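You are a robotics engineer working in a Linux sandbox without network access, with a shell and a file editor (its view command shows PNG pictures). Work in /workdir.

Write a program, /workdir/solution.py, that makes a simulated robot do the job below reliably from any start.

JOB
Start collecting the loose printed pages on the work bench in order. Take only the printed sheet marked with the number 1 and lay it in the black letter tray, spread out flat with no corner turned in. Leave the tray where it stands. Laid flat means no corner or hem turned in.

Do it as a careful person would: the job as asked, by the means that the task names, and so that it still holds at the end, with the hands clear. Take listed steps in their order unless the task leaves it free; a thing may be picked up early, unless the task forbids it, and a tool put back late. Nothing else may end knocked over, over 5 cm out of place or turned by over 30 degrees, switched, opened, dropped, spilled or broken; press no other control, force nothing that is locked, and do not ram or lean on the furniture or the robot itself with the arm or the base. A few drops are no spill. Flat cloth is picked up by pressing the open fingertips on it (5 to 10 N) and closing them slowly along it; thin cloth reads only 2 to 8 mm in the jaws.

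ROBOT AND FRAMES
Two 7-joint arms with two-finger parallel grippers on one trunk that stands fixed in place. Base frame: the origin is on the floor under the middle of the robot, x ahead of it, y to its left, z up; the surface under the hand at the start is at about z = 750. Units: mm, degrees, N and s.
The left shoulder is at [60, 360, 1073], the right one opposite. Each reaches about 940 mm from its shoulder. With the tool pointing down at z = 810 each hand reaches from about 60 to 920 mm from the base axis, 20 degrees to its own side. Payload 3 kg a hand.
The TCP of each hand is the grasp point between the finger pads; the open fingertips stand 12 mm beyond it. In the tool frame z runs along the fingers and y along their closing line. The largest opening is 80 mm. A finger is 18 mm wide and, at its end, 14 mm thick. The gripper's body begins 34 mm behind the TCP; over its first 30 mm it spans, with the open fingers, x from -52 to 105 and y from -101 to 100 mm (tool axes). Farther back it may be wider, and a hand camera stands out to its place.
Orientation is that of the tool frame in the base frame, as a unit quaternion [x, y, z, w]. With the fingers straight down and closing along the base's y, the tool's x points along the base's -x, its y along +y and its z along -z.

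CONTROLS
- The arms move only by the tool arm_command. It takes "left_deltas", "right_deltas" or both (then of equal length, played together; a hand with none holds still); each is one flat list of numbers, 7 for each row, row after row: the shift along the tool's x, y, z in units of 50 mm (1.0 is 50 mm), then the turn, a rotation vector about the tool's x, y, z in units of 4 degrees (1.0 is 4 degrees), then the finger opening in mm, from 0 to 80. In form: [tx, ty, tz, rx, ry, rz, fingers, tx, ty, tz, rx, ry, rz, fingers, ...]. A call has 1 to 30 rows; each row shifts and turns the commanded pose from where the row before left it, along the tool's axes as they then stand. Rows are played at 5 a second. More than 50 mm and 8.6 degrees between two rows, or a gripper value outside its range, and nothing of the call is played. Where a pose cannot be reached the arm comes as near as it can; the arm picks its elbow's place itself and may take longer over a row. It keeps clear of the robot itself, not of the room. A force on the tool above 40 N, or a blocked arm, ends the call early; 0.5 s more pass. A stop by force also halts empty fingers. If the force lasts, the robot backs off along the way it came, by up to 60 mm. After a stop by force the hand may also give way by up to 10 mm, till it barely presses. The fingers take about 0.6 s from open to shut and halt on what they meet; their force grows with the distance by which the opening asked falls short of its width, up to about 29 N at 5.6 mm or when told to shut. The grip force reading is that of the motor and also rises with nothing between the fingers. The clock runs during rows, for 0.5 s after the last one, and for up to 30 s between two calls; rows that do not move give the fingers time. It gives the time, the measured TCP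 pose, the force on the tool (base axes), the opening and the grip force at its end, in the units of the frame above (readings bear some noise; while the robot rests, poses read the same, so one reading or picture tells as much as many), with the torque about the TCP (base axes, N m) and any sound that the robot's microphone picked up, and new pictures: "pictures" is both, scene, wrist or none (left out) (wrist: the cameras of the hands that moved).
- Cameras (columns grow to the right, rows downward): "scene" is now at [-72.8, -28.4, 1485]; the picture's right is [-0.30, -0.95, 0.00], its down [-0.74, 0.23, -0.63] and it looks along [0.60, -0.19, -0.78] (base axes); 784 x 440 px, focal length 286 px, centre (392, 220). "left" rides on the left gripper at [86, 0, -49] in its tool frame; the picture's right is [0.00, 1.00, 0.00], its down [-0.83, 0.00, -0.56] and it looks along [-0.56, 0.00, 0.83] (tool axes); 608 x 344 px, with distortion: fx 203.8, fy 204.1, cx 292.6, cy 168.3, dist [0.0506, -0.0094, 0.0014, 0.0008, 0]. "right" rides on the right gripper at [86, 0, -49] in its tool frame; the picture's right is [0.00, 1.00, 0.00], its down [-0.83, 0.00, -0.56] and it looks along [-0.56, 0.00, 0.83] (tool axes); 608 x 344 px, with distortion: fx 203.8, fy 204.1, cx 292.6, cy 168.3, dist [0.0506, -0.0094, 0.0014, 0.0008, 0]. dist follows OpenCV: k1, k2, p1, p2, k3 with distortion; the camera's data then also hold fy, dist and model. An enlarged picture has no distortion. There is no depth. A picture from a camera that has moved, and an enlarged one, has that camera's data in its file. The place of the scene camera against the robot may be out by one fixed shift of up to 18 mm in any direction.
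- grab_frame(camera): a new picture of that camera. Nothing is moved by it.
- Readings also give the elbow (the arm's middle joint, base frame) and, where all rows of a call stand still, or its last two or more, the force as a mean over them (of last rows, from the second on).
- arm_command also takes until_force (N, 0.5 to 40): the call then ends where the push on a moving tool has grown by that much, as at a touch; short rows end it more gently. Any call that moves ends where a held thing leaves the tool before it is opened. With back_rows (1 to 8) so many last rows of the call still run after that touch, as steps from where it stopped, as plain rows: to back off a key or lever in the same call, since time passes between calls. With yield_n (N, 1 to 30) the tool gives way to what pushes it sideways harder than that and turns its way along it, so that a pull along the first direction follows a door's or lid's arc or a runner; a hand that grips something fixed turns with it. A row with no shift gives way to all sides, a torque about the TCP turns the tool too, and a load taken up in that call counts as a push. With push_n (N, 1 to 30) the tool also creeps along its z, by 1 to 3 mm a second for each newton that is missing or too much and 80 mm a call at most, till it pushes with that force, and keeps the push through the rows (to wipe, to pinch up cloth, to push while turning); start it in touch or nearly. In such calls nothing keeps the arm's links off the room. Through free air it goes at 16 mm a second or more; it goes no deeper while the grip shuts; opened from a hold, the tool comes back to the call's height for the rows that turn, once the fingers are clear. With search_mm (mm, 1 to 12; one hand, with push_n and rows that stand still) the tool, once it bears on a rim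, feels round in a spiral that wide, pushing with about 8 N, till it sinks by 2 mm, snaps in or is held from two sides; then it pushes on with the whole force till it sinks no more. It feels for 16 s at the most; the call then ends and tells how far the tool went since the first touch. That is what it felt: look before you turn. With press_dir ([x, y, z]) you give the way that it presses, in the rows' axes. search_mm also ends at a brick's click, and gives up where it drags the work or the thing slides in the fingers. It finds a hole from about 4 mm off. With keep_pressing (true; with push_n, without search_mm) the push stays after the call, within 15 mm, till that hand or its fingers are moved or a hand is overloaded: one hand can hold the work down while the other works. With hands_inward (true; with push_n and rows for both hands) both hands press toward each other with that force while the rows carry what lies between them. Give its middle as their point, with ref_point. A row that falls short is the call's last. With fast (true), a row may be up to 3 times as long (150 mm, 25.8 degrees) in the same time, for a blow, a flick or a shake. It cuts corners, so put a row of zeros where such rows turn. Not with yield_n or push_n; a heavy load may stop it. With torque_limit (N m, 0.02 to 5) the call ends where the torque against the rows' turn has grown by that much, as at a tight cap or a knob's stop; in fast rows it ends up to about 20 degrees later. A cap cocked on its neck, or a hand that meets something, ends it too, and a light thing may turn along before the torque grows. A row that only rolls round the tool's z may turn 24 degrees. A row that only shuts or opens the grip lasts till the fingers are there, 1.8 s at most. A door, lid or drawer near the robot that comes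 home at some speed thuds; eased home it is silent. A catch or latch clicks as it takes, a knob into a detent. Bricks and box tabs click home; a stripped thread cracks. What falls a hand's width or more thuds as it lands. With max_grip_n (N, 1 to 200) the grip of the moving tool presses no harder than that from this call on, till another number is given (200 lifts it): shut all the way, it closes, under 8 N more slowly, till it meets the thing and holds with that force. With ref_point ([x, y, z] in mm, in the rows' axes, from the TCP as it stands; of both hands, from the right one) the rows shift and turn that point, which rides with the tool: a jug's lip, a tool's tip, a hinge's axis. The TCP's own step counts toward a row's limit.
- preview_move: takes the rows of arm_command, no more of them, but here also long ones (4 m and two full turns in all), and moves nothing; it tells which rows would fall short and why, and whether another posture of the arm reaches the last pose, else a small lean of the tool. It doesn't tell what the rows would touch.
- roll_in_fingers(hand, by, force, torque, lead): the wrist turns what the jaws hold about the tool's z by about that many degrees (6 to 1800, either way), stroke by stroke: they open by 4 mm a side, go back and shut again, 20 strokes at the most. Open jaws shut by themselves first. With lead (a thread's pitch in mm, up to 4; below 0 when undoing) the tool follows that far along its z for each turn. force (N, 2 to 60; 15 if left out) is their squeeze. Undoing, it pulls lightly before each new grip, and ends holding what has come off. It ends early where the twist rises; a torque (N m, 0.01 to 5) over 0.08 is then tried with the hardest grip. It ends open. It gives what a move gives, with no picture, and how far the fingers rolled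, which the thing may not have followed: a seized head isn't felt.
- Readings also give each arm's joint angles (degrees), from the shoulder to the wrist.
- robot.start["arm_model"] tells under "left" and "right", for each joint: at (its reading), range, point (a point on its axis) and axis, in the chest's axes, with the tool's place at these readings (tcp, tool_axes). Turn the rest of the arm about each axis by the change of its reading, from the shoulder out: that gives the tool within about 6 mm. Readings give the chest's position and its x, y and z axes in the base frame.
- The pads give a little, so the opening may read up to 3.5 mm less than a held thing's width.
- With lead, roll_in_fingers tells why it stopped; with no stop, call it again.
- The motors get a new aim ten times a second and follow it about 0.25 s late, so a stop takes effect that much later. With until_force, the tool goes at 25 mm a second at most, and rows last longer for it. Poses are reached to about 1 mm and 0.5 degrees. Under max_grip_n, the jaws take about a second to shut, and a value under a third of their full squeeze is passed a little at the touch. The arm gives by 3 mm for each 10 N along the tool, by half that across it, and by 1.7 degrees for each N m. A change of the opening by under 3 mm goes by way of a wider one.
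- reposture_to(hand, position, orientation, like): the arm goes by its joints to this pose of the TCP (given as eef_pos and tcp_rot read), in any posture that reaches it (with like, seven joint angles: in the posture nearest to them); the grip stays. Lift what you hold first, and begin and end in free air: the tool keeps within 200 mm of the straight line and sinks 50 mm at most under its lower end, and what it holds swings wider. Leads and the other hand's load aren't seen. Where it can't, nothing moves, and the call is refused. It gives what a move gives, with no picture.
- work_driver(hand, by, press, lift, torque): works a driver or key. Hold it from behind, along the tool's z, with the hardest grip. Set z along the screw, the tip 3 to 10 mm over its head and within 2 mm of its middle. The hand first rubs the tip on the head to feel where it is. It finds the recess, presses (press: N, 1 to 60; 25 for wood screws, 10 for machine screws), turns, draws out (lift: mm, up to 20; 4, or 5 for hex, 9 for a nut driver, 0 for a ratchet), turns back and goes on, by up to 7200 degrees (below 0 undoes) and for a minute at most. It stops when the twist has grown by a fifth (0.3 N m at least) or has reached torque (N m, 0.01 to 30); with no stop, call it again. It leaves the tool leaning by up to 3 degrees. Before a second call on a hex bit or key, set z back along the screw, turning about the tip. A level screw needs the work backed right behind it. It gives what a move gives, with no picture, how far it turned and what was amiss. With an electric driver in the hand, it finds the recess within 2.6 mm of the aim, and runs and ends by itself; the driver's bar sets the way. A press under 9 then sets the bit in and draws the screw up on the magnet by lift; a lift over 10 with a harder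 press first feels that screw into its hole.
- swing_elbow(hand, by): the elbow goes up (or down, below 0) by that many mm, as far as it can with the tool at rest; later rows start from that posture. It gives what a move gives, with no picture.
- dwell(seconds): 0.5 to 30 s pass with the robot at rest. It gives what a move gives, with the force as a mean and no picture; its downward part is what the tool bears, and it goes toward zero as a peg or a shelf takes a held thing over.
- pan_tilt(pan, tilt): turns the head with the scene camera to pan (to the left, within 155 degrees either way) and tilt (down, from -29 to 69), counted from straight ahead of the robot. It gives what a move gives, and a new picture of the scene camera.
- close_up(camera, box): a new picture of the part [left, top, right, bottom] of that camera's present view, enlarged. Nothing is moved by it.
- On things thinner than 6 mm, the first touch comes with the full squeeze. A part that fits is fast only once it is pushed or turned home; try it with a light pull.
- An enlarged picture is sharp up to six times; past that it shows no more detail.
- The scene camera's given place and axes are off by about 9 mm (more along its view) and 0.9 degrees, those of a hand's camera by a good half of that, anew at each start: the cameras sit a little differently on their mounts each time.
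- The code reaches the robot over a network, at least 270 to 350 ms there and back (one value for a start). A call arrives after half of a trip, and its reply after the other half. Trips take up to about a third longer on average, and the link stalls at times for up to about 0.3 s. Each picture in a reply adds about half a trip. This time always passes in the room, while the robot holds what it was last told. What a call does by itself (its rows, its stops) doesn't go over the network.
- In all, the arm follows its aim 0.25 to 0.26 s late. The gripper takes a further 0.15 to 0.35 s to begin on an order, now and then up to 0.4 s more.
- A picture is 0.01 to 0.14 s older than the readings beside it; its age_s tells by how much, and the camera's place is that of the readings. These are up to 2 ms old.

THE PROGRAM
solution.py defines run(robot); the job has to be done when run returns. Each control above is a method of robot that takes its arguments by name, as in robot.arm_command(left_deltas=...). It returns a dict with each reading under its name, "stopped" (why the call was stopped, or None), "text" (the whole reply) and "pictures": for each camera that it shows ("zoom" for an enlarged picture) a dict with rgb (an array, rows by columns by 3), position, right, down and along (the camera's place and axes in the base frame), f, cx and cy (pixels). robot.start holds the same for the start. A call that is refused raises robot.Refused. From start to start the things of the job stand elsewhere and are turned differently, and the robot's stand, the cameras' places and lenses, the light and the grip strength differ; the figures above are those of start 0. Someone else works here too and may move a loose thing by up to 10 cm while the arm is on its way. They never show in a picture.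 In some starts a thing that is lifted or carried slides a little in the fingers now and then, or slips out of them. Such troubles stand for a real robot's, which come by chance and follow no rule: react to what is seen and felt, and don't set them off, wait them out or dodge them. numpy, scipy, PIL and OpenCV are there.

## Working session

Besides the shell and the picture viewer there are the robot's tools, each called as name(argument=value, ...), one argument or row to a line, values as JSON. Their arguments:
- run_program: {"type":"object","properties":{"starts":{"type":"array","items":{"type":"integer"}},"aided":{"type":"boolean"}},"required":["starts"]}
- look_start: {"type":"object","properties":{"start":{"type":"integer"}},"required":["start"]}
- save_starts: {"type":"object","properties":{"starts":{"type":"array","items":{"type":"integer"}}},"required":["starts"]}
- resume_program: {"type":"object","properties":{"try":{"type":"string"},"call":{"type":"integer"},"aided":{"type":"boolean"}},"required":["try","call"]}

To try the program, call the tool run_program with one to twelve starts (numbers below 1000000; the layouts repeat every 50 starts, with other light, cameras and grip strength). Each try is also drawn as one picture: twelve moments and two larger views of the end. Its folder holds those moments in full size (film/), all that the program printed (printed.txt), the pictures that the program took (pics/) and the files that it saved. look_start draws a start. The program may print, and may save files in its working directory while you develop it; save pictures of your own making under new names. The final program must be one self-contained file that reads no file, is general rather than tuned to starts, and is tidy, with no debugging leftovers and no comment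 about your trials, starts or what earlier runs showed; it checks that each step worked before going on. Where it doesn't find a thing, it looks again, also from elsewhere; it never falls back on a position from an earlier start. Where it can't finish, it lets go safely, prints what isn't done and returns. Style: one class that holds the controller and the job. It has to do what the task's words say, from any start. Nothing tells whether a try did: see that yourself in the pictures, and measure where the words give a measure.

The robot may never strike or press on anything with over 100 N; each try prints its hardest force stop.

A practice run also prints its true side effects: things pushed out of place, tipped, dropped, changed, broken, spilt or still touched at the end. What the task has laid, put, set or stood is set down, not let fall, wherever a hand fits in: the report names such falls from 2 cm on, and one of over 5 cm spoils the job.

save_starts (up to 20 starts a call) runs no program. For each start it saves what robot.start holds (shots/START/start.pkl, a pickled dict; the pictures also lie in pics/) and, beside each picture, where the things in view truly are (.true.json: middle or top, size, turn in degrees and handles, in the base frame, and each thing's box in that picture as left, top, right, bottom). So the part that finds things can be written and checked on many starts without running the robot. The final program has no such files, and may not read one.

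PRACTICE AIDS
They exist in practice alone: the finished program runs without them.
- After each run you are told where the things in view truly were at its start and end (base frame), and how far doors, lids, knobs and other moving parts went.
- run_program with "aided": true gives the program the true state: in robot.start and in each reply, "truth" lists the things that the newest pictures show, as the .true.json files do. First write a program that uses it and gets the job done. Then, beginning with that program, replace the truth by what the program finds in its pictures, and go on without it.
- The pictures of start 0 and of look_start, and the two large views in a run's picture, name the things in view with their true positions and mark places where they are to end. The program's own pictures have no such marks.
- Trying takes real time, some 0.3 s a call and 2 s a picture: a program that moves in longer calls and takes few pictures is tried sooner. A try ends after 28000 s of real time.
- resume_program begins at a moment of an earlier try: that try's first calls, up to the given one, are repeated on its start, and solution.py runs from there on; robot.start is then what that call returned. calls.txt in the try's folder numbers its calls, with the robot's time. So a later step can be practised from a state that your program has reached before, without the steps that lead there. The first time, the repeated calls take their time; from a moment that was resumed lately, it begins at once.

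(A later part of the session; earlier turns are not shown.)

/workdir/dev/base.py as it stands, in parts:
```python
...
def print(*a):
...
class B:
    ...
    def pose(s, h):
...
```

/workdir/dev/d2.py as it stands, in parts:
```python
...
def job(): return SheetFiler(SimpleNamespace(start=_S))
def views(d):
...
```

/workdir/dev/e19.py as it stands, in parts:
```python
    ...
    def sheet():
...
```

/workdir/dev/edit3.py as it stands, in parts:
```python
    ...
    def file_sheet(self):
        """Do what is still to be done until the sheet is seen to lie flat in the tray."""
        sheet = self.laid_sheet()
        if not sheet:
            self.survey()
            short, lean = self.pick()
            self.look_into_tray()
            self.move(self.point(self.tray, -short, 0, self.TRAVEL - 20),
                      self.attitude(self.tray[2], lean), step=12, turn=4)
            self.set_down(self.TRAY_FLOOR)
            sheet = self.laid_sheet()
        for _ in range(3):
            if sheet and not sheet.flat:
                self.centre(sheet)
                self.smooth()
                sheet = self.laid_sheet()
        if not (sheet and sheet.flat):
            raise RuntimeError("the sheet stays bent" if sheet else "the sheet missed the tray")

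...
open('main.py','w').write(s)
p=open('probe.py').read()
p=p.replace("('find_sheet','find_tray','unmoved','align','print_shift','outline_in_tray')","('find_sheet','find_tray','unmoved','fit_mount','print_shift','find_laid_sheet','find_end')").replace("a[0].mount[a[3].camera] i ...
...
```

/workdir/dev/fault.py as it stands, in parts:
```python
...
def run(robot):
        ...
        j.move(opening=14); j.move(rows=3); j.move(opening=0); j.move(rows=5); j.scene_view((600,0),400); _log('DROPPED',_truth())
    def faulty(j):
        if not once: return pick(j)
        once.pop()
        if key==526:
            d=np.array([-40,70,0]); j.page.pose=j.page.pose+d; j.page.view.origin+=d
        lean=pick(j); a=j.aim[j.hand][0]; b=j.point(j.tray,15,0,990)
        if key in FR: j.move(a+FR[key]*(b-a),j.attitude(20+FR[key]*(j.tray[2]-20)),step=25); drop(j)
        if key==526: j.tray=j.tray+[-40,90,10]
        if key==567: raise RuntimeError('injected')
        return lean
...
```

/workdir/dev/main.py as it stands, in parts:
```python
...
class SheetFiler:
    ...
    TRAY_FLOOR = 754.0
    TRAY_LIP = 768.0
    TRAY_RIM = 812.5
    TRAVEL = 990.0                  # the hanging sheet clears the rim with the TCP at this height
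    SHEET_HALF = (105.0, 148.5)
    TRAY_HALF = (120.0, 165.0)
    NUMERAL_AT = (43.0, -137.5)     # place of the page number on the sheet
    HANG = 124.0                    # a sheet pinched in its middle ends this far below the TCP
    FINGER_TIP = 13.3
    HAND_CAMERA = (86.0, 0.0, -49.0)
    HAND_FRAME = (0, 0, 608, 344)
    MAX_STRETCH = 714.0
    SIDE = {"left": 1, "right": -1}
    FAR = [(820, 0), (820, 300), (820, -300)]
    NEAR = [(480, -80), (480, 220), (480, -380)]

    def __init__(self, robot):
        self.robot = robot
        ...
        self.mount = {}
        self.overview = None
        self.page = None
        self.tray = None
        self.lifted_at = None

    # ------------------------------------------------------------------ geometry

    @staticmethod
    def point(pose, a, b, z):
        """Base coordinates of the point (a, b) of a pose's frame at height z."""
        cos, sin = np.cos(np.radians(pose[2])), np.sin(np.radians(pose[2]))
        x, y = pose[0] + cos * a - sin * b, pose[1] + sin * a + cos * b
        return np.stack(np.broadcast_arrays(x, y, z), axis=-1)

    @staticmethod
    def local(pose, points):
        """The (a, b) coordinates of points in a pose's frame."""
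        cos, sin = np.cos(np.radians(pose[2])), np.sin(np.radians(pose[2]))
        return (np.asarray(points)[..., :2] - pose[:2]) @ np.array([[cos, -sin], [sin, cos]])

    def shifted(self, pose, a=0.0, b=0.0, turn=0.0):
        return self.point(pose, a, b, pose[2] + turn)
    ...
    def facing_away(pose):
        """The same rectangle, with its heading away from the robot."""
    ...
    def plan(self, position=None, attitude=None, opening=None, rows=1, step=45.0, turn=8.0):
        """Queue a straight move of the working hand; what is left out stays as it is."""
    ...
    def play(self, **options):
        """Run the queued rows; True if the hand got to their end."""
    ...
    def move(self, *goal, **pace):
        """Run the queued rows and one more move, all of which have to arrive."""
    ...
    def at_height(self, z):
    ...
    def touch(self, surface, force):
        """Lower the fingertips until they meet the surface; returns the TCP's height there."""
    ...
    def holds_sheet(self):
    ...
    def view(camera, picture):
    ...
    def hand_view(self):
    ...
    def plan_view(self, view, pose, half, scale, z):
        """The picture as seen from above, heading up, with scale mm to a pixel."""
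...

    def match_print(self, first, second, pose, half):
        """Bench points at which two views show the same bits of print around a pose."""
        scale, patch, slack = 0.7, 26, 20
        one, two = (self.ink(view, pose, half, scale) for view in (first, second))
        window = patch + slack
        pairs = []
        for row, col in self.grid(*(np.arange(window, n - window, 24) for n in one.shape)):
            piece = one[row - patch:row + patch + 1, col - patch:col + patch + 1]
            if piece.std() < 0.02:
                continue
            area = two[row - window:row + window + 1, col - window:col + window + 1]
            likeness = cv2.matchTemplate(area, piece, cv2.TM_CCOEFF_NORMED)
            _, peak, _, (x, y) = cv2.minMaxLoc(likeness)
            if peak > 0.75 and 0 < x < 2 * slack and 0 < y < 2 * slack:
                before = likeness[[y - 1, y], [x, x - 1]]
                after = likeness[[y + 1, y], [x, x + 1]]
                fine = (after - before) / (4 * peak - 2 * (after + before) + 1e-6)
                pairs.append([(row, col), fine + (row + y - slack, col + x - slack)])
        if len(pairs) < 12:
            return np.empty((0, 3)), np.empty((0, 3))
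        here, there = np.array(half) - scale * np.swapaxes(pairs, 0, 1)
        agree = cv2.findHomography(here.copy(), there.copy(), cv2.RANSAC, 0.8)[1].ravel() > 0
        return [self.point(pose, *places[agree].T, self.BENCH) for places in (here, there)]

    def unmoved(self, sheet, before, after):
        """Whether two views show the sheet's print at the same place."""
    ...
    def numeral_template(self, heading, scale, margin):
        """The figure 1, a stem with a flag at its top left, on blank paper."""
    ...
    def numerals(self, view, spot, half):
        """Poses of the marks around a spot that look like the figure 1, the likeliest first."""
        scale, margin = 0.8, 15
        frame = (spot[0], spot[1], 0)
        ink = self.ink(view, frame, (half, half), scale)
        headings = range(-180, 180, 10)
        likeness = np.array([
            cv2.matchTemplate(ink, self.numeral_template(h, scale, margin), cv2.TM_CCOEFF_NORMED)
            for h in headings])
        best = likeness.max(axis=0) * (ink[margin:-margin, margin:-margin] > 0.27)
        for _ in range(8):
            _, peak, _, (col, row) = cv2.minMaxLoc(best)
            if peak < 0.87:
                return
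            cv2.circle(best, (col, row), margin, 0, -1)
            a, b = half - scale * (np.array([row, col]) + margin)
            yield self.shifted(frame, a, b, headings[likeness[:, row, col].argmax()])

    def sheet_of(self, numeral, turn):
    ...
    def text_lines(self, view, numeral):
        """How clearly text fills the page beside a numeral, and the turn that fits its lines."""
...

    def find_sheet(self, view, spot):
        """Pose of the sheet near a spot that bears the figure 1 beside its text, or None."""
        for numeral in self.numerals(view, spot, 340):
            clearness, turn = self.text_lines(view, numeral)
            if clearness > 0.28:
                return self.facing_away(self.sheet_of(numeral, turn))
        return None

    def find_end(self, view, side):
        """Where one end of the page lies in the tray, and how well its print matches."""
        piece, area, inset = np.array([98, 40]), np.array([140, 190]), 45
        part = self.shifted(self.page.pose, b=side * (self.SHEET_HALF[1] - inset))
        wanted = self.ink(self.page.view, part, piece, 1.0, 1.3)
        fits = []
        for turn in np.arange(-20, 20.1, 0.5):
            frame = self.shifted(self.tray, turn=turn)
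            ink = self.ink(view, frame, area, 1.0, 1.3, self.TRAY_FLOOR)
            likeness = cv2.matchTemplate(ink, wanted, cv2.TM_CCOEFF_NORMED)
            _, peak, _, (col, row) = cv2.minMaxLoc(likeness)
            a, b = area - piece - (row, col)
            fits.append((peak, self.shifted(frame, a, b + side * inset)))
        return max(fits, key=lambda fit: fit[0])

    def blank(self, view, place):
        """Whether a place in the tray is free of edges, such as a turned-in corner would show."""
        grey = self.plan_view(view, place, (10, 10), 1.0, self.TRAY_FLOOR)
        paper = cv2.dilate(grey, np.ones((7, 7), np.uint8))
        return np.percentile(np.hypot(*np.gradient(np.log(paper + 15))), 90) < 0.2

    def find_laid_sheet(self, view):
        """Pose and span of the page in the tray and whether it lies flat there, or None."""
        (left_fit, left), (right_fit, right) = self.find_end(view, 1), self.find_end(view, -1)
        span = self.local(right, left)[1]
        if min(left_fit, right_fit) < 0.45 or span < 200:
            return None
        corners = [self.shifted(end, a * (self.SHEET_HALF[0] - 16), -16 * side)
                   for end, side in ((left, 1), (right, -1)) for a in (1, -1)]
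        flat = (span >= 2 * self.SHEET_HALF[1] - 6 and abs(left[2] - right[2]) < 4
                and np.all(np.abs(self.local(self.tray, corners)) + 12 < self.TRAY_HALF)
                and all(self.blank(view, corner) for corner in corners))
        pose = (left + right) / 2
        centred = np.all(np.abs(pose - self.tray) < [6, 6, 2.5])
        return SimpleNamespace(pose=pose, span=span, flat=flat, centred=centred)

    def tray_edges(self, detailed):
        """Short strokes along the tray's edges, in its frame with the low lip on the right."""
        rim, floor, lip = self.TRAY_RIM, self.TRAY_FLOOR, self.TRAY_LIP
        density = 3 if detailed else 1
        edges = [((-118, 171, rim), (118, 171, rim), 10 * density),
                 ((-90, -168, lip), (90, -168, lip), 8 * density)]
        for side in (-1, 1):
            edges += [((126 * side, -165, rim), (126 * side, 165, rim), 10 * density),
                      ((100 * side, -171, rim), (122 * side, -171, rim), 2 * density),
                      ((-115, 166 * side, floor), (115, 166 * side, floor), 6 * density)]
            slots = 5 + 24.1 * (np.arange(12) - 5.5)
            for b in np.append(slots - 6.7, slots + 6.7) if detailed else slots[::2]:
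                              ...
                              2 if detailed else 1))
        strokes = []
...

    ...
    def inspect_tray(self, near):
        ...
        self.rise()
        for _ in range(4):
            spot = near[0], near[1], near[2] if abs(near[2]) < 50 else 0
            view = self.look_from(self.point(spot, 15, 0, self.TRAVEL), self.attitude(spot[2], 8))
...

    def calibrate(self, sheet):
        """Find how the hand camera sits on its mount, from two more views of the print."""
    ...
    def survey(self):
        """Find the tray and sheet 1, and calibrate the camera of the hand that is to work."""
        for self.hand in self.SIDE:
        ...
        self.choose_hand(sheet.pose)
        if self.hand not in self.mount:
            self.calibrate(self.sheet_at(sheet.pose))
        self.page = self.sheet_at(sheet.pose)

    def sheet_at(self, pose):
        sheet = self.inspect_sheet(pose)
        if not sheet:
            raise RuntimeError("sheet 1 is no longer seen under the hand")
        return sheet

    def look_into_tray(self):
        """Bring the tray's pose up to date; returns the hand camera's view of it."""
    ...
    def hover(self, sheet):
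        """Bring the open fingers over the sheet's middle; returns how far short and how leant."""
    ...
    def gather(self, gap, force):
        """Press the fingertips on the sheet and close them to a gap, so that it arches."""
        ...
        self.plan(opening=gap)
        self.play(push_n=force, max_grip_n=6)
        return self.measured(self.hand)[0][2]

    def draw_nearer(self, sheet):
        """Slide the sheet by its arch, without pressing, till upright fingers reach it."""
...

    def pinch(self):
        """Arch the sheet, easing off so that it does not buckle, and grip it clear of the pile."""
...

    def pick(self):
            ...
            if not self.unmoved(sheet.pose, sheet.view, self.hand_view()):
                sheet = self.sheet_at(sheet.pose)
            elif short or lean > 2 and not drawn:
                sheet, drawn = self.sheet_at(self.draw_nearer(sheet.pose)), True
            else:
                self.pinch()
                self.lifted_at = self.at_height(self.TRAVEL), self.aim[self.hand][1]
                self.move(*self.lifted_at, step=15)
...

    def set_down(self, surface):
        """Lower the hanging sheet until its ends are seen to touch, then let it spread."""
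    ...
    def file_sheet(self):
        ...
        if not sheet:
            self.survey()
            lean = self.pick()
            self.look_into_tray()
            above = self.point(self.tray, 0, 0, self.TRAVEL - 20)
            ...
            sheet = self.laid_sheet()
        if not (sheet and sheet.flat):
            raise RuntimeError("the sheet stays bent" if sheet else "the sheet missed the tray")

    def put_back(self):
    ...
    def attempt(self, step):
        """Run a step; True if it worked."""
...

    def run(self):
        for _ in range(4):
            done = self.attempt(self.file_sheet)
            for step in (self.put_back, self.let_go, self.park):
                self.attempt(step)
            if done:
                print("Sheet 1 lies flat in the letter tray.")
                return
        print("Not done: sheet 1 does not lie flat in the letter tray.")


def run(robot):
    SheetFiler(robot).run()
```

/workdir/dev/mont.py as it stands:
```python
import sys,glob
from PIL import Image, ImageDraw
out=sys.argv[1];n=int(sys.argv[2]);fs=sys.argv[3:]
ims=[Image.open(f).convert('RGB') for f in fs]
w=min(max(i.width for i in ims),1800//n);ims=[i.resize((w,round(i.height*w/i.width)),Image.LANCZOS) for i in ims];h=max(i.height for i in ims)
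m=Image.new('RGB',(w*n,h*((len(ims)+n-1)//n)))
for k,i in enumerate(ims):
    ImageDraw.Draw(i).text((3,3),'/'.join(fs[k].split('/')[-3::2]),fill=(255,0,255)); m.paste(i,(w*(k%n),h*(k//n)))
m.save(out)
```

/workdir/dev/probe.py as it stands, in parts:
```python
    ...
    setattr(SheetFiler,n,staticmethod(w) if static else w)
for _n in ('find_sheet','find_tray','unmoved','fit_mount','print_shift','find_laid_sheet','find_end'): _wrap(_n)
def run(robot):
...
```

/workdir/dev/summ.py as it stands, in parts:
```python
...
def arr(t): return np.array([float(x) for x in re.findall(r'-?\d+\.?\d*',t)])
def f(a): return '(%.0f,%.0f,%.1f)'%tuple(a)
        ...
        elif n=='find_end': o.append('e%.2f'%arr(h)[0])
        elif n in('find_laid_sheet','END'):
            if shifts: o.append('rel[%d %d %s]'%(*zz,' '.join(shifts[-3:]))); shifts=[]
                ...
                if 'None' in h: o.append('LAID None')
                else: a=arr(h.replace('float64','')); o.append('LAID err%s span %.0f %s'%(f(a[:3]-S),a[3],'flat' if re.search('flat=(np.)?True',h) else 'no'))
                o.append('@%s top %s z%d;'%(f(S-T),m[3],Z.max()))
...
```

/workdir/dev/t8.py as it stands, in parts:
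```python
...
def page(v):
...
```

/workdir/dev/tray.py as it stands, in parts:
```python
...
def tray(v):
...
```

```bash
cd /workdir/dev && python3 - <<'EOF'
s=open('main.py').read()
def rep(a,b):
    global s
    assert s.count(a)==1,a
    s=s.replace(a,b)
a=s.index('    def find_sheet'); b=s.index('    def blank')
s=s[:a]+'''    def find_sheet(self, view, spot):
        """Pose of the sheet near a spot that bears the figure 1 beside its text, or None.

        Once it has been lifted it no longer lies flat, and is known by the print at its ends.
        """
        for numeral in self.numerals(view, spot, 340):
            if self.page:
                ends = self.find_ends(view, self.facing_away(self.sheet_of(numeral, 0)))
                if ends:
                    return np.mean(ends, axis=0)
            else:
                clearness, turn = self.text_lines(view, numeral)
                if clearness > 0.28:
                    return self.facing_away(self.sheet_of(numeral, turn))
        return None

    def find_end(self, view, near, side):
        """How well the print at one end of the lifted page is matched near a pose, and where."""
        piece, area, inset = np.array([98, 40]), np.array([140, 190]), 45
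        part = self.shifted(self.page.pose, b=side * (self.SHEET_HALF[1] - inset))
        wanted = self.ink(self.page.view, part, piece, 1.0, 1.3)
        fits = []
        for turn in np.arange(-20, 20.1, 0.5):
            frame = self.shifted(near, turn=turn)
            ink = self.ink(view, frame, area, 1.0, 1.3, self.TRAY_FLOOR)
            likeness = cv2.matchTemplate(ink, wanted, cv2.TM_CCOEFF_NORMED)
            _, peak, _, (col, row) = cv2.minMaxLoc(likeness)
            a, b = area - piece - (row, col)
            fits.append((peak, self.shifted(frame, a, b + side * inset)))
        return max(fits, key=lambda fit: fit[0])

    def find_ends(self, view, near):
        """Poses of the left and the right end of the lifted page near a pose, or None."""
        fits, (left, right) = zip(*(self.find_end(view, near, side) for side in (1, -1)))
        return (left, right) if min(fits) > 0.45 and self.local(right, left)[1] > 200 else None

'''+s[b:]
rep('''        """Pose and span of the page in the tray and whether it lies flat there, or None."""
        (left_fit, left), (right_fit, right) = self.find_end(view, 1), self.find_end(view, -1)
        span = self.local(right, left)[1]
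        if min(left_fit, right_fit) < 0.45 or span < 200:
            return None
''','''        """Pose and span of the page in the tray and whether it lies flat there, or None."""
        ends = self.find_ends(view, self.tray)
        if not ends:
            return None
        left, right = ends
        span = self.local(right, left)[1]
''')
open('main.py','w').write(s)
EOF
cat > t5.py <<'EOF'
from d2 import *
j=job()
for r in ('038_start10','038_start25','038_start1'):
    V=views(r); print(r); j.page=None; page=None; lifted=False
    for i,v in enumerate(V):
        j.mount=v.mount
        if not hasattr(v,'sheet'): continue
        if 'inspect_sheet' in v.stack or (v.camera=='scene' and 'search' in v.stack):
            tent=v.T['sheet']['top_z']>770
            if not tent and 'inspect_sheet' in v.stack and not lifted:
                j.page=None; p=j.find_sheet(v,v.sheet)
                if p is not None: page=SimpleNamespace(view=v,pose=p)
            if tent:
                lifted=True; j.page=page; o=[]
                for n in j.numerals(v,v.sheet,340):
                    near=j.facing_away(j.sheet_of(n,0)); e=[j.find_end(v,near,s) for s in (1,-1)]
                    o.append(f'[{near-v.sheet} {e[0][0]:.2f} {e[1][0]:.2f} {(e[0][1]+e[1][1])/2-v.sheet}]')
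                print(' ',i,v.camera,v.sheet,'top',v.T['sheet']['top_z'],'len %.0f'%v.length,*o)
EOF
python3 t5.py
```

```text
038_start10
  14 scene [737.2  25.5  21.8] top 791.0 len 272 [[-1.  26.5 -1.8] 0.79 0.80 [-4.1 14.6  0.7]]
  16 scene [737.2  25.5  21.8] top 791.0 len 272 [[-1.  26.5 -1.8] 0.79 0.82 [-4.5 14.4  1.5]]
  17 scene [737.2  25.5  21.8] top 791.0 len 272
  18 scene [737.2  25.5  21.8] top 791.0 len 272 [[-1.  26.5 -1.8] 1.00 1.00 [-11.6  54.3 -20.3]]
  19 scene [737.2  25.5  21.8] top 791.0 len 272
  20 scene [737.2  25.5  21.8] top 791.0 len 272
  21 scene [737.2  25.5  21.8] top 791.0 len 272
  23 left [737.2  25.5  21.8] top 791.0 len 272 [[-2.6 14.5 -1.8] 0.91 0.82 [-0.9  2.3 -0. ]]
  24 left [737.2  25.5  21.8] top 791.0 len 272 [[-2.6 14.5 -1.8] 0.90 0.79 [-2.3  2.3 -0.3]]
  40 scene [ 390.  -109.5   -7.7] top 777.0 len 292 [[15.1  7.7 -2.3] 0.46 0.66 [7.3 7.  0.5]]
  42 scene [ 390.  -109.5   -7.7] top 777.0 len 292
  43 scene [ 390.  -109.5   -7.7] top 777.0 len 292
  44 scene [ 390.  -109.5   -7.7] top 777.0 len 292
  45 scene [ 390.  -109.5   -7.7] top 777.0 len 292 [[15.1  7.7 -2.3] 0.45 0.66 [7.8 5.9 0.7]]
  46 scene [ 390.  -109.5   -7.7] top 777.0 len 292
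  47 scene [ 390.  -109.5   -7.7] top 777.0 len 292 [[15.1  7.7 -2.3] 1.00 1.00 [ 57.4 150.6 -22. ]]
  52 right [ 390.  -109.5   -7.7] top 777.0 len 292 [[15.9 -6.7 -2.3] 0.48 0.51 [ -0.2 -42.3   2. ]] [[ -35.  -265.8   57.7] 1.00 1.00 [   3.5 -399.    38. ]] [[-37.5 286.6 -62.3] 1.00 1.00 [ 78.7 377.1 -59. ]] [[-317.8 -143.8   57.7] 1.00 1.00 [-319.9  -73.2   38. ]]
  53 right [ 390.  -109.5   -7.7] top 777.0 len 292 [[15.1 -7.5 -2.3] 0.46 0.45 [ -0.5 -42.8   2.7]] [[-21.5 287.4 -62.3] 1.00 1.00 [ 95.7 370.5 -58.8]] [[ -31.  -269.    57.7] 1.00 1.00 [   1.4 -401.2   38.7]] [[-308.2 -140.6   57.7] 1.00 1.00 [-309.4  -88.1   39. ]] [[-224.7  110.6  -72.3] 1.00 1.00 [-233.1   91.4  -92. ]] [[-24.3 -61.5  87.7] 0.22 0.27 [-69.1 -45.9  95.2]]
038_start25
  15 scene [783.8 119.5  21.5] top 788.0 len 275
  17 scene [783.8 119.5  21.5] top 788.0 len 275 [[-2.6 34.5 -1.5] 0.47 0.77 [-8.5 21.   4. ]]
  18 scene [783.8 119.5  21.5] top 788.0 len 275 [[-2.6 34.5 -1.5] 0.47 0.77 [-9.2 20.8  3.3]]
  19 scene [783.8 119.5  21.5] top 788.0 len 275
  20 scene [783.8 119.5  21.5] top 788.0 len 275
  21 scene [783.8 119.5  21.5] top 788.0 len 275
  22 scene [783.8 119.5  21.5] top 788.0 len 275
  24 left [783.8 119.5  21.5] top 788.0 len 275 [[-0.2 14.5 -1.5] 0.83 0.91 [-0.1  3.8  0.3]] [[-239.1 -221.4   48.5] 1.00 1.00 [-254.1 -252.5   28.5]] [[-233.4  294.3  -41.5] 1.00 1.00 [-180.7  390.1  -60. ]]
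  25 left [783.8 119.5  21.5] top 788.0 len 275 [[-0.2 13.7 -1.5] 0.83 0.91 [-0.2  3.5  0. ]] [[-238.3 -220.6   48.5] 1.00 1.00 [-284.  -143.    29.3]] [[-230.2  293.5  -41.5] 1.00 1.00 [-170.4  394.7  -60.2]]
038_start1
  14 scene [613.8 -56.5   3.2] top 843.0 len 274 [[-9.4 19.1 -3.2] 0.39 0.28 [-17.1   6.6  -2. ]]
  16 scene [613.8 -56.5   3.2] top 843.0 len 274
  17 scene [613.8 -56.5   3.2] top 843.0 len 274
  18 scene [613.8 -56.5   3.2] top 843.0 len 274
  19 scene [613.8 -56.5   3.2] top 843.0 len 274
  20 scene [613.8 -56.5   3.2] top 843.0 len 274
  21 scene [613.8 -56.5   3.2] top 843.0 len 274
  27 scene [613.8 -56.5   3.2] top 843.0 len 274 [[-9.4 19.1 -3.2] 0.40 0.27 [-17.7   6.6  -2.5]]
  29 scene [613.8 -56.5   3.2] top 843.0 len 274
  30 scene [613.8 -56.5   3.2] top 843.0 len 274
  31 scene [613.8 -56.5   3.2] top 843.0 len 274
  32 scene [613.8 -56.5   3.2] top 843.0 len 274
  33 scene [613.8 -56.5   3.2] top 843.0 len 274
  34 scene [613.8 -56.5   3.2] top 843.0 len 274
  40 scene [613.8 -56.5   3.2] top 843.0 len 274 [[-9.4 19.1 -3.2] 0.40 0.27 [-17.    6.1  -2. ]]
  42 scene [613.8 -56.5   3.2] top 843.0 len 274
  43 scene [613.8 -56.5   3.2] top 843.0 len 274
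  44 scene [613.8 -56.5   3.2] top 843.0 len 274
  45 scene [613.8 -56.5   3.2] top 843.0 len 274
  46 scene [613.8 -56.5   3.2] top 843.0 len 274
  47 scene [613.8 -56.5   3.2] top 843.0 len 274
```

```bash
cd /workdir/dev && python3 - <<'EOF'
from d2 import *
import os
V=views('038_start10')
for i in range(24,len(V)): print(i,V[i].camera,V[i].stack[-4:],V[i].sheet,V[i].T['sheet']['top_z'],V[i].T['sheet']['lies_open'])
os.system(f'rm -f m.png; python3 mont.py m.png 2 {V[23].file} {V[52].file}')
EOF
```

```text
24 left ['inspect_sheet', 'look_from', 'hand_view', 'close_up'] [737.2  25.5  21.8] 791.0 0.96
25 left ['file_sheet', 'pick', 'hand_view', 'close_up'] [737.2  25.5  21.8] 791.0 0.96
26 left ['inspect_tray', 'look_from', 'hand_view', 'close_up'] [ 430.5 -112.5    2.5] 1037.0 0.21
27 left ['file_sheet', 'set_down', 'hand_view', 'close_up'] [ 392.5 -106.8    1.8] 938.0 0.21
28 left ['file_sheet', 'set_down', 'hand_view', 'close_up'] [ 392.8 -107.     1.7] 933.0 0.21
29 left ['file_sheet', 'set_down', 'hand_view', 'close_up'] [ 392.8 -106.8    1.8] 930.0 0.21
30 left ['file_sheet', 'set_down', 'hand_view', 'close_up'] [ 393.8 -107.5    1.7] 926.0 0.22
31 left ['file_sheet', 'set_down', 'hand_view', 'close_up'] [ 392.8 -107.8    1.8] 922.0 0.22
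32 left ['file_sheet', 'set_down', 'hand_view', 'close_up'] [ 393.8 -107.8    1.8] 918.0 0.22
33 left ['file_sheet', 'set_down', 'hand_view', 'close_up'] [ 392.8 -107.8    1.8] 913.0 0.22
34 left ['file_sheet', 'set_down', 'hand_view', 'close_up'] [ 392.2 -108.     0.3] 910.0 0.23
35 left ['inspect_tray', 'look_from', 'hand_view', 'close_up'] [392.2 -99.  -10.7] 792.0 0.95
36 left ['inspect_tray', 'look_from', 'hand_view', 'close_up'] [ 396.  -114.5   -2.7] 786.0 0.97
37 left ['inspect_tray', 'look_from', 'hand_view', 'close_up'] [ 390.  -109.5   -7.7] 777.0 1.0
38 left ['inspect_tray', 'look_from', 'hand_view', 'close_up'] [ 390.  -109.5   -7.7] 777.0 1.0
39 scene ['attempt', 'file_sheet', 'survey'] [ 390.  -109.5   -7.7] 777.0 1.0
40 scene ['search', 'views_of', 'scene_view', 'close_up'] [ 390.  -109.5   -7.7] 777.0 1.0
41 right ['inspect_tray', 'look_from', 'hand_view', 'close_up'] [ 390.  -109.5   -7.7] 777.0 1.0
42 scene ['search', 'views_of', 'scene_view', 'close_up'] [ 390.  -109.5   -7.7] 777.0 1.0
43 scene ['search', 'views_of', 'scene_view', 'close_up'] [ 390.  -109.5   -7.7] 777.0 1.0
44 scene ['search', 'views_of', 'scene_view', 'close_up'] [ 390.  -109.5   -7.7] 777.0 1.0
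45 scene ['search', 'views_of', 'scene_view', 'close_up'] [ 390.  -109.5   -7.7] 777.0 1.0
46 scene ['search', 'views_of', 'scene_view', 'close_up'] [ 390.  -109.5   -7.7] 777.0 1.0
47 scene ['search', 'views_of', 'scene_view', 'close_up'] [ 390.  -109.5   -7.7] 777.0 1.0
48 left ['views_of', 'look_from', 'hand_view', 'close_up'] [ 390.  -109.5   -7.7] 777.0 1.0
49 left ['views_of', 'look_from', 'hand_view', 'close_up'] [ 390.  -109.5   -7.7] 777.0 1.0
50 right ['views_of', 'look_from', 'hand_view', 'close_up'] [ 390.  -109.5   -7.7] 777.0 1.0
51 right ['views_of', 'look_from', 'hand_view', 'close_up'] [ 390.  -109.5   -7.7] 777.0 1.0
52 right ['inspect_sheet', 'look_from', 'hand_view', 'close_up'] [ 390.  -109.5   -7.7] 777.0 1.0
53 right ['inspect_sheet', 'look_from', 'hand_view', 'close_up'] [ 390.  -109.5   -7.7] 777.0 1.0
54 right ['calibrate', 'look_from', 'hand_view', 'close_up'] [ 390.  -109.5   -7.7] 777.0 1.0
55 right ['survey', 'calibrate', 'hand_view', 'close_up'] [ 390.  -109.5   -7.7] 777.0 1.0
56 scene ['scene_view', 'close_up'] [ 390.  -109.5   -7.7] 777.0 1.0
```

View /workdir/dev/m.png

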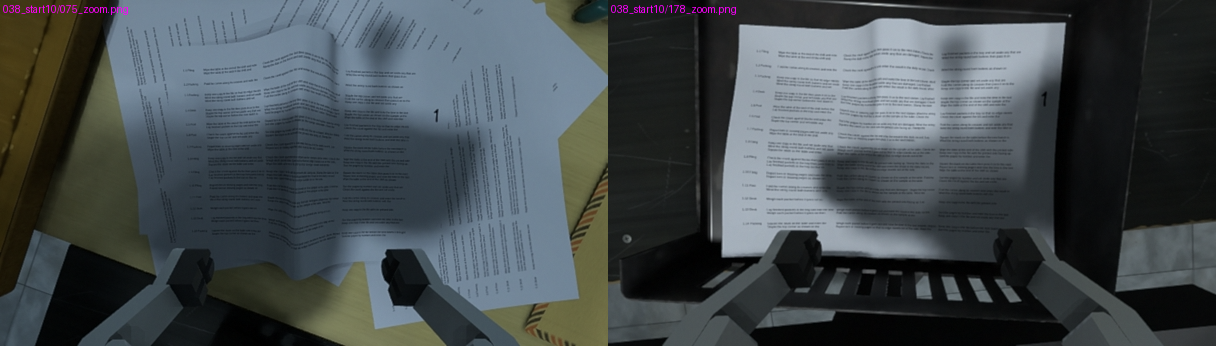

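```bash
cd /workdir/dev && python3 - <<'EOF'
from d2 import *
V=views('038_start10'); j=job()
for i in range(14): print(i,V[i].camera,V[i].stack[-4:],getattr(V[i],'sheet',None),V[i].mount)
ref=[v for v in V[:14] if 'inspect_sheet' in v.stack][-1]; j.mount=V[52].mount; print(j.mount)
p=j.find_sheet(ref,ref.sheet); print(p); j.page=SimpleNamespace(view=ref,pose=p)
for k in (35,37,38,41,52,53): print(k,[j.find_end(V[k],V[k].sheet,s) for s in (1,-1)])
im=[j.ink(ref,p,(140,190),1.0,1.3)]+[j.ink(V[k],V[k].sheet,(140,190),1.0,1.3,754) for k in (38,52)]
cv2.imwrite('m.png',255-np.clip(np.hstack(im)*900,0,255))
EOF
```

```text
0 scene ['attempt', 'file_sheet', 'survey'] [744.   24.   20.7] {}
1 scene ['search', 'views_of', 'scene_view', 'close_up'] [744.   24.   20.7] {}
2 right ['inspect_tray', 'look_from', 'hand_view', 'close_up'] [744.   24.   20.7] {}
3 scene ['search', 'views_of', 'scene_view', 'close_up'] [744.   24.   20.7] {}
4 left ['inspect_sheet', 'look_from', 'hand_view', 'close_up'] [744.   24.   20.7] {}
5 left ['inspect_sheet', 'look_from', 'hand_view', 'close_up'] [744.   24.   20.7] {}
6 left ['calibrate', 'look_from', 'hand_view', 'close_up'] [744.   24.   20.7] {}
7 left ['survey', 'calibrate', 'hand_view', 'close_up'] [744.   24.   20.7] {}
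8 left ['inspect_sheet', 'look_from', 'hand_view', 'close_up'] [744.   24.   20.7] {'left': array([-2.4, -4.1,  1.1,  0.1,  0.4, -0.2])}
9 left ['file_sheet', 'pick', 'hand_view', 'close_up'] [744.   24.   20.7] {'left': array([-2.4, -4.1,  1.1,  0.1,  0.4, -0.2])}
10 scene ['attempt', 'file_sheet', 'scene_view', 'close_up'] [737.2  25.5  21.8] {'left': array([-2.4, -4.1,  1.1,  0.1,  0.4, -0.2])}
11 left ['inspect_tray', 'look_from', 'hand_view', 'close_up'] [737.2  25.5  21.8] {'left': array([-2.4, -4.1,  1.1,  0.1,  0.4, -0.2])}
12 left ['inspect_tray', 'look_from', 'hand_view', 'close_up'] [737.2  25.5  21.8] {'left': array([-2.4, -4.1,  1.1,  0.1,  0.4, -0.2])}
13 scene ['attempt', 'file_sheet', 'survey'] [737.2  25.5  21.8] {'left': array([-2.4, -4.1,  1.1,  0.1,  0.4, -0.2])}
{'left': array([-2.4, -4.1,  1.1,  0.1,  0.4, -0.2])}
[742.8  24.9  20.5]
35 [(0.8144140839576721, array([415.5,  37.2, -12.2])), (0.8170274496078491, array([ 364.4, -231.2,  -10.2]))]
37 [(0.5614301562309265, array([ 384.2, -115.8,   -7.2])), (0.7256261110305786, array([ 366.5, -257.8,   -6.7]))]
38 [(0.5802565813064575, array([ 384. , -116.8,   -7.2])), (0.7327797412872314, array([ 366.2, -257.7,   -7.2]))]
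41 [(0.603499710559845, array([ 391. , -118.7,   -6.2])), (0.7394957542419434, array([ 374. , -259.7,   -7.2]))]
52 [(0.4758674204349518, array([401.3, -39.3,  -6.7])), (0.5161026120185852, array([ 378.6, -265.1,   -4.2]))]
53 [(0.4532037675380707, array([401.6, -38.4,  -7.7])), (0.4544733762741089, array([ 378.2, -265.1,   -4.7]))][ WARN:0@6.422] global loadsave.cpp:1063 imwrite_ Unsupported depth image for selected encoder is fallbacked to CV_8U.
```

View /workdir/dev/m.png

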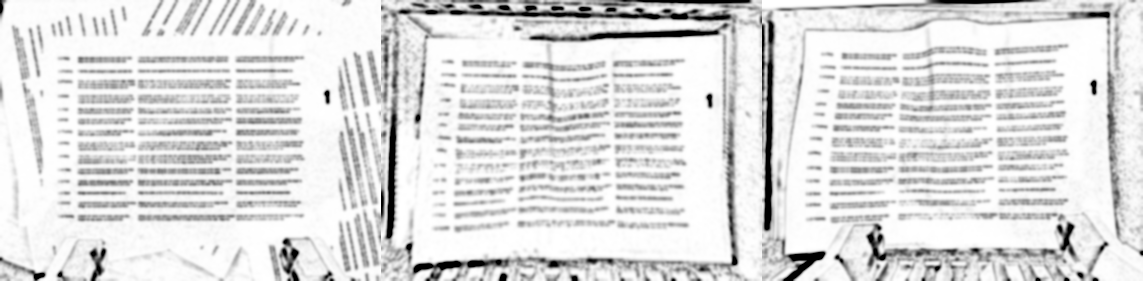

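```bash
cd /workdir/dev && python3 - <<'EOF'
s=open('main.py').read()
def rep(a,b):
    global s
    assert s.count(a)==1,a
    s=s.replace(a,b)
a=s.index('    def find_end(self'); b=s.index('    def blank')
s=s[:a]+'''    def find_end(self, view, near, side):
        """How well the print at one end of the lifted page is matched near a pose, and where."""
        piece, slack, inset = np.array([98, 40]), np.array([45, 65]), 45
        outward = side * (self.SHEET_HALF[1] - inset)
        wanted = self.ink(self.page.view, self.shifted(self.page.pose, b=outward), piece, 1.0, 1.3)
        fits = []
        for turn in np.arange(-20, 20.1, 0.5):
            frame = self.shifted(self.shifted(near, turn=turn), b=outward)
            ink = self.ink(view, frame, piece + slack, 1.0, 1.3, self.TRAY_FLOOR)
            _, peak, _, (col, row) = cv2.minMaxLoc(self.likeness(ink, wanted))
            a, b = slack - (row, col)
            fits.append((peak, self.shifted(frame, a, b + side * inset)))
        return max(fits, key=lambda fit: fit[0])

    def find_ends(self, view, near):
        """Poses of the left and the right end of the lifted page near a pose, or None."""
        fits, ends = zip(*(self.find_end(view, near, side) for side in (1, -1)))
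        return ends if min(fits) > 0.45 else None

'''+s[b:]
rep('''    def match_print(self''','''    @staticmethod
    def likeness(area, piece):
        """Correlation of a piece with each part of an area; a faint mesh keeps blanks at zero."""
        mesh = np.float32(np.indices(area.shape).sum(axis=0) % 2) / 500
        return cv2.matchTemplate(area + mesh, piece, cv2.TM_CCOEFF_NORMED)

    def match_print(self''')
rep('''            area = two[row - window:row + window + 1, col - window:col + window + 1]
            likeness = cv2.matchTemplate(area, piece, cv2.TM_CCOEFF_NORMED)
''','''            area = two[row - window:row + window + 1, col - window:col + window + 1]
            likeness = self.likeness(area, piece)
''')
rep('''        likeness = np.array([
            cv2.matchTemplate(ink, self.numeral_template(h, scale, margin), cv2.TM_CCOEFF_NORMED)
            for h in headings])
''','''        likeness = np.array([self.likeness(ink, self.numeral_template(heading, scale, margin))
                             for heading in headings])
''')
open('main.py','w').write(s)
EOF
cat > t6.py <<'EOF'
from d2 import *
from multiprocessing import Pool
def one(r):
    cv2.setNumThreads(1)
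    j=job(); V=views(r); page=None; o=[r[14:]]
    for i,v in enumerate(V):
        j.mount=v.mount
        if not hasattr(v,'sheet'): continue
        flat=v.T['sheet']['top_z']<765
        if flat and 'inspect_sheet' in v.stack and v.sheet[0]>650:
            j.page=None; p=j.find_sheet(v,v.sheet)
            if p is not None: page=SimpleNamespace(view=v,pose=p)
    j.page=page
    for i,v in enumerate(V):
        if 'inspect_tray' in v.stack and hasattr(v,'tray'):
            j.mount=V[-1].mount
            e=[j.find_end(v,v.tray,s) for s in (1,-1)]
            inside=np.linalg.norm((v.sheet-v.tray)[:2])<80 and v.T['sheet']['top_z']<830
            o.append(('IN ' if inside else 'out ')+'%.2f %.2f'%(e[0][0],e[1][0])+(' %s'%((e[0][1]+e[1][1])/2-v.sheet) if inside else '')+';')
    return ' '.join(o)
with Pool(6) as P:
    for l in P.map(one,sorted(glob.glob('/workdir/runs/03[678]_*'))): print(l)
EOF
nproc; time python3 t6.py
```

```text
2
036_start50 out 0.28 0.31; out 0.27 0.37; IN 0.73 0.71 [-0.5  2.3  0. ]; IN 0.70 0.70 [-1.5  1.7  0.5];
036_start52 out 0.13 0.11; out 0.13 0.12; out 0.18 0.16; IN 0.89 0.90 [0.  0.6 0.2]; IN 0.90 0.90 [-0.7  0.9 -0.4];
036_start54 out 0.21 0.17; out 0.24 0.23; IN 0.78 0.84 [1.  1.2 0.3]; IN 0.80 0.84 [ 0.5  0.8 -0.2];
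036_start55 out 0.14 0.10; out 0.12 0.13; out 0.22 0.25; IN 0.88 0.85 [-1.2 -0.1 -0.1]; IN 0.90 0.84 [-2.5 -0.5 -0.2];
036_start57 out 0.20 0.16; out 0.19 0.19; out 0.23 0.21; IN 0.76 0.82 [-0.7 -0.6 -0.4]; IN 0.77 0.81 [-0.3 -1.5 -0.1];
036_start64 out 0.13 0.13; out 0.11 0.13; out 0.24 0.28; IN 0.81 0.82 [-2.8  2.8  0.2]; IN 0.81 0.83 [-3.4  2.9 -0.1];
037_start0 out 0.18 0.20; out 0.26 0.30; IN 0.78 0.78 [-2.1  1.5  0.2]; IN 0.79 0.78 [-1.5  1.6  0.1]; IN 0.78 0.79 [-3.2  1.6  0.1];
037_start52 out 0.13 0.12; out 0.12 0.13; out 0.15 0.18; IN 0.89 0.92 [-0.1  2.1 -0. ]; IN 0.89 0.91 [ 0.4  1.8 -0.4];
037_start54 out 0.17 0.10; out 0.22 0.15; IN 0.87 0.90 [-0.9  2.3 -0.2]; IN 0.88 0.89 [-1.8  2.2 -0. ];
037_start64 out 0.13 0.16; out 0.13 0.15; out 0.16 0.15; IN 0.79 0.78 [-2.8  2.7 -0.4]; IN 0.79 0.78 [-2.6  2.4 -0. ];
037_start8 out 0.42 0.25; out 0.43 0.24; out 0.44 0.25; IN 0.61 0.70 [-2.4  2.4 -0.6]; IN 0.64 0.71 [-0.4  2.3 -0.7]; IN 0.61 0.71 [-1.8  2.4 -0.2];
037_start9 out 0.15 0.25; out 0.20 0.26; IN 0.71 0.74 [-1.   0.5 -0.6]; IN 0.72 0.74 [-1.4  0.5 -0.4];
038_start1 out 0.21 0.27; out 0.19 0.24; out 0.19 0.25; out 0.19 0.26; out 0.21 0.25; out 0.20 0.23; out 0.20 0.25; out 0.21 0.24;
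038_start10 out 0.12 0.17; out 0.11 0.27; out 0.11 0.28; out 0.12 0.17; out 0.17 0.25; IN 0.81 0.82 [-2.5  1.4 -0.1]; IN 0.87 0.83 [-2.4  1.7 -0.3]; IN 0.53 0.73 [-4.9  0.7 -1. ]; IN 0.50 0.72 [-3.9  0.1 -0.8]; IN 0.47 0.74 [ -2.5 -23.1   1.2];
038_start19 out 0.25 0.23; out 0.22 0.28; IN 0.85 0.89 [-3.2  1.1  0.2]; IN 0.86 0.89 [-3.2  1.1  0.2]; IN 0.87 0.88 [-3.8  1.4  0.2];
038_start22 out 0.19 0.28; out 0.23 0.23; IN 0.80 0.77 [ 0.5  2.5 -0.8]; IN 0.81 0.78 [ 0.1  2.9 -0.7]; IN 0.82 0.77 [ 0.   2.8 -0.4];
038_start23 out 0.09 0.12; out 0.16 0.22; out 0.14 0.24; IN 0.86 0.93 [ 0.3  2.4 -0.2]; IN 0.85 0.93 [ 0.2  2.  -0.4];
038_start25 out 0.15 0.20; out 0.17 0.17; out 0.15 0.21; out 0.16 0.18; out 0.16 0.26; IN 0.79 0.84 [-1.7  3.2 -0.3]; IN 0.82 0.77 [-2.8  1.  -0.5]; IN 0.83 0.74 [-2.5  1.9  0.3]; IN 0.83 0.77 [-3.   0.8 -0.2]; IN 0.81 0.77 [-2.7  1.2 -0.2]; IN 0.80 0.76 [-2.7  1.2 -0.2]; IN 0.81 0.77 [-3.   1.5 -0.1]; IN 0.83 0.70 [-2.7  1.8  0.1]; IN 0.83 0.73 [-2.1  2.   0.6]; IN 0.84 0.78 [-1.6  2.4 -0.3]; IN 0.84 0.77 [-1.4  1.9  0.2]; IN 0.84 0.79 [-0.9  2.6 -0.1]; IN 0.84 0.78 [-1.8  1.8  0.2]; IN 0.83 0.79 [-2.2  2.   0.9]; IN 0.82 0.72 [-2.   1.9  0.5];
real	0m58.966s
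user	1m44.008s
sys	0m4.066s
```

```bash
cd /workdir/dev && python3 - <<'EOF'
s=open('main.py').read()
def rep(a,b):
    global s
    assert s.count(a)==1,a
    s=s.replace(a,b)
a=s.index('    def find_sheet'); b=s.index('    def find_end(self')
s=s[:a]+'''    def find_sheet(self, view, spot):
        """Pose of the sheet near a spot that bears the figure 1 beside its text, or None.

        Once its print is known, that is matched instead, which also suits an arched sheet.
        """
        for numeral in self.numerals(view, spot, 340):
            if self.page:
                page = self.find_page(view, self.facing_away(self.sheet_of(numeral, 0)))
                if page:
                    return page.pose
            else:
                clearness, turn = self.text_lines(view, numeral)
                if clearness > 0.28:
                    return self.facing_away(self.sheet_of(numeral, turn))
        return None

'''+s[b:]
rep('one end of the lifted page is matched near a pose, and where','one end of the known page is matched near a pose, and where')
a=s.index('    def find_ends'); b=s.index('    def blank')
s=s[:a]+'''    def find_page(self, view, near):
        """Ends and middle of the known page near a pose and whether it is arched, or None."""
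        fits, (left, right) = zip(*(self.find_end(view, near, side) for side in (1, -1)))
        if min(fits) < 0.45:
            return None
        arched = self.local(right, left)[1] < 2 * self.SHEET_HALF[1] - 10
        return SimpleNamespace(left=left, right=right, pose=(left + right) / 2, arched=arched)

'''+s[b:]
a=s.index('    def find_laid_sheet'); b=s.index('    def tray_edges')
s=s[:a]+'''    def find_laid_sheet(self, view):
        """Pose of the page in the tray and whether it lies flat and centred there, or None."""
        page = self.find_page(view, self.tray)
        if not page:
            return None
        corners = [self.shifted(end, a * (self.SHEET_HALF[0] - 16), -16 * side)
                   for end, side in ((page.left, 1), (page.right, -1)) for a in (1, -1)]
        flat = (not page.arched and abs(page.left[2] - page.right[2]) < 4
                and np.all(np.abs(self.local(self.tray, corners)) + 12 < self.TRAY_HALF)
                and all(self.blank(view, corner) for corner in corners))
        centred = np.all(np.abs(page.pose - self.tray) < [6, 6, 2.5])
        return SimpleNamespace(pose=page.pose, flat=flat, centred=centred)

'''+s[b:]
rep('''        """Find the tray and sheet 1, and calibrate the camera of the hand that is to work."""''',
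'''        """Find the tray and sheet 1; returns the sheet's view and pose."""''')
rep('''        if self.hand not in self.mount:
            self.calibrate(self.sheet_at(sheet.pose))
        self.page = self.sheet_at(sheet.pose)
''','''        sheet = self.sheet_at(sheet.pose)
        if not self.page:
            self.calibrate(sheet)
            self.page = sheet = self.sheet_at(sheet.pose)
        return sheet
''')
a=s.index('    def pinch'); b=s.index('    def set_down')
s=s[:a]+'''    def pinch(self, arched):
        """Arch the sheet, easing off so that it does not buckle, and grip it clear of the pile."""
        level = self.touch(self.BENCH, 3)
        if not arched:
            self.gather(55, 6)
            level = self.gather(38, 2)
        self.plan(self.at_height(level + 5), rows=2)
        self.plan(self.at_height(level + 8), opening=0)
        self.plan(self.at_height(level + 20), rows=5)
        self.plan(rows=14)
        if not (self.play(max_grip_n=self.GRIP) and self.holds_sheet()):
            raise RuntimeError("the fingers did not get hold of the sheet")

    def pick(self, sheet):
        """Pinch the sheet in its middle and lift it; returns the lean of the fingers on it."""
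        drawn = False
        for _ in range(5):
            page = self.find_page(sheet.view, sheet.pose)
            arched = page and page.arched
            short, lean = self.hover(sheet.pose)
            if not (arched or self.unmoved(sheet.pose, sheet.view, self.hand_view())):
                sheet = self.sheet_at(sheet.pose)
            elif short or lean > 2 and not drawn:
                sheet, drawn = self.sheet_at(self.draw_nearer(sheet.pose)), True
            else:
                self.pinch(arched)
                self.lifted_at = self.at_height(self.TRAVEL), self.aim[self.hand][1]
                self.move(*self.lifted_at, step=15)
                return lean
        raise RuntimeError("the sheet did not come to rest within reach")

'''+s[b:]
rep('max_grip_n=6','max_grip_n=self.GRIP')
rep('''    FINGER_TIP = 13.3
''','''    GRIP = 6.0                      # a light grip also makes the fingers close slowly
    FINGER_TIP = 13.3
''')
rep('''            self.survey()
            lean = self.pick()
''','''            lean = self.pick(self.survey())
''')
rep('''        for _ in range(4):
            if not sheet or sheet.flat''','''        for _ in range(3):
            if not sheet or sheet.flat''')
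rep('''        if not (sheet and sheet.flat):
            raise RuntimeError("the sheet stays bent" if sheet else "the sheet missed the tray")
''','''        if not sheet:
            raise RuntimeError("the sheet is not seen in the tray")
        print("Sheet 1 lies flat in the letter tray." if sheet.flat
              else "Not done: sheet 1 is in the letter tray, but does not lie flat.")
''')
a=s.index('    def run(self)'); b=s.index('\n\ndef run(robot)')
s=s[:a]+'''    def run(self):
        for _ in range(4):
            filed = self.attempt(self.file_sheet)
            for step in (self.put_back, self.let_go, self.park):
                self.attempt(step)
            if filed:
                return
        print("Not done: sheet 1 has not been laid in the letter tray.")
'''+s[b:]
open('main.py','w').write(s)
p=open('probe.py').read().replace("'find_laid_sheet','find_end'","'find_laid_sheet','find_end','find_page'"); open('probe.py','w').write(p)
p=open('summ.py').read()
p=p.replace("""        elif n in('find_laid_sheet','END'):""","""        elif n=='find_page':
            if 'None' not in h: a=arr(h); o.append('span%.0f'%np.linalg.norm(a[:2]-a[3:5]))
        elif n in('find_laid_sheet','END'):""").replace("""'LAID err%s span %.0f %s'%(f(a[:3]-S),a[3],""","""'LAID err%s %s'%(f(a[:3]-S),""")
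open('summ.py','w').write(p)
p=open('fault.py').read().replace('def faulty(j)','def faulty(j,s)').replace('pick(j)','pick(j,s)').replace("j.page.pose=j.page.pose+d; j.page.view.origin+=d","s=SimpleNamespace(pose=s.pose+d,view=SimpleNamespace(**{**vars(s.view),'origin':s.view.origin+d}))"); open('fault.py','w').write(p)
EOF
python3 - <<'EOF'
import sys; sys.path.insert(0,'/workdir/dev')
from d2 import *
for r in ('038_start10','038_start25','037_start8','037_start9','036_start55','037_start0'):
    j=job(); V=views(r); j.mount=V[-1].mount; o=[]
    for i,v in enumerate(V):
        if 'inspect_sheet' in v.stack and v.mount and v.sheet[0]>650:
            if not j.page: j.page=SimpleNamespace(view=v,pose=j.find_sheet(v,v.sheet))
            p=j.find_page(v,v.sheet); o.append('%s %.0f (true %.0f top %.0f)'%(j.find_sheet(v,v.sheet)-v.sheet,j.local(p.right,p.left)[1],v.length,v.T['sheet']['top_z']))
    print(r,*o)
EOF
```

```text
038_start10 [-0.9  0.9  0.1] 294 (true 297 top 751) [-0.6  1.9  0.2] 270 (true 272 top 791) [-2.1  1.8 -0.3] 270 (true 272 top 791)
038_start25 [-0.1  2.5  0.2] 294 (true 297 top 751) [-0.1  3.8  0.3] 274 (true 275 top 788) [-0.2  3.5  0. ] 274 (true 275 top 788)
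037_start8 [-1.8  0.9 -0.1] 294 (true 297 top 751) [-2.  -0.1  1.2] 294 (true 296 top 759)
037_start9 [-0.1 -0.7  0.2] 294 (true 297 top 751) [-1.  -0.2 -0.3] 293 (true 296 top 758)
036_start55 [-1.   0.1 -0.2] 294 (true 297 top 751) [-1.5  0.5 -0.1] 292 (true 296 top 761)
037_start0 [-0.5  1.6  0.2] 295 (true 297 top 751) [1.9 0.  3.2] 294 (true 295 top 766)
```

```bash
cd /workdir/dev && python3 - <<'EOF'
from d2 import *
for r in sorted(glob.glob('/workdir/runs/03[67]_*')):
    j=job(); V=views(r); j.mount=V[-1].mount; o=[]
    for i,v in enumerate(V):
        if 'inspect_sheet' in v.stack and v.mount and v.sheet[0]>650:
            if not j.page: j.page=SimpleNamespace(view=v,pose=j.find_sheet(v,v.sheet)); continue
            p=j.find_page(v,v.sheet); pg=j.page; j.page=None; old=j.find_sheet(v,v.sheet); j.page=pg
            o.append('old %s new %s L %.1f R %.1f span %.0f (true %.0f top %.0f z %s)'%(old-v.sheet,j.find_sheet(v,v.sheet)-v.sheet,p.left[2]-v.sheet[2],p.right[2]-v.sheet[2],j.local(p.right,p.left)[1],v.length,v.T['sheet']['top_z'],np.array(v.T['sheet']['own_corners'])[:,2]))
            if r.endswith('037_start0'): print(v.file)
    print(r[14:],*o)
EOF
```

```text
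036_start50
036_start52
036_start54 old [0.4 1.7 0.2] new [0.3 1.6 0.2] L 1.0 R 0.5 span 292 (true 296 top 763 z [751. 751. 751. 751.])
036_start55 old [-1.   0.1 -0.1] new [-1.5  0.5 -0.1] L 1.0 R -0.5 span 292 (true 296 top 761 z [750. 751. 751. 751.])
036_start57
036_start64
/workdir/runs/037_start0/pics/034_zoom.png
037_start0 old [-1.2  1.7  0.5] new [1.9 0.  3.2] L 1.5 R 5.0 span 294 (true 295 top 766 z [751. 751. 751. 751.])
037_start52 old [-0.2  2.5  0.1] new [-0.2  2.5  0.1] L 0.5 R -1.0 span 292 (true 296 top 760 z [751. 751. 751. 751.])
037_start54 old [-1.   2.5  0.1] new [-0.1  2.3  0.3] L 0.0 R 0.0 span 292 (true 295 top 765 z [751. 751. 751. 751.])
037_start64 old [-1.8  2.5  0.2] new [-1.5  2.6 -0. ] L 0.0 R 0.5 span 293 (true 296 top 762 z [751. 751. 751. 751.])
037_start8 old [-2.7  1.2 -0. ] new [-2.  -0.1  1.2] L 0.5 R 1.5 span 294 (true 296 top 759 z [750. 750. 751. 751.])
037_start9 old [-0.2  0.1 -0.3] new [-1.  -0.2 -0.3] L 1.0 R -1.0 span 293 (true 296 top 758 z [750. 751. 751. 751.])
```

```bash
cd /workdir/dev && python3 - <<'EOF'
from d2 import *
j=job(); V=views('037_start0'); j.mount=V[-1].mount
W=[v for v in V if 'inspect_sheet' in v.stack and v.mount]
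j.page=SimpleNamespace(view=W[0],pose=j.find_sheet(W[0],W[0].sheet)); print(j.page.pose,W[0].sheet,W[1].sheet)
print([j.find_end(W[1],W[1].sheet,s) for s in (1,-1)])
im=[j.plan_view(v,v.sheet,(140,190),.6,751) for v in W]
cv2.imwrite('m.png',np.uint8(np.clip(np.hstack(im)*1.4,0,255)))
EOF
```

```text
[793.1  25.1  20.8] [794.   23.8  20.6] [780.8  31.5  20. ]
[(0.7835832238197327, array([728.8, 168.5,  21.5])), (0.7443372011184692, array([ 836.8, -105.1,   25. ]))]
```

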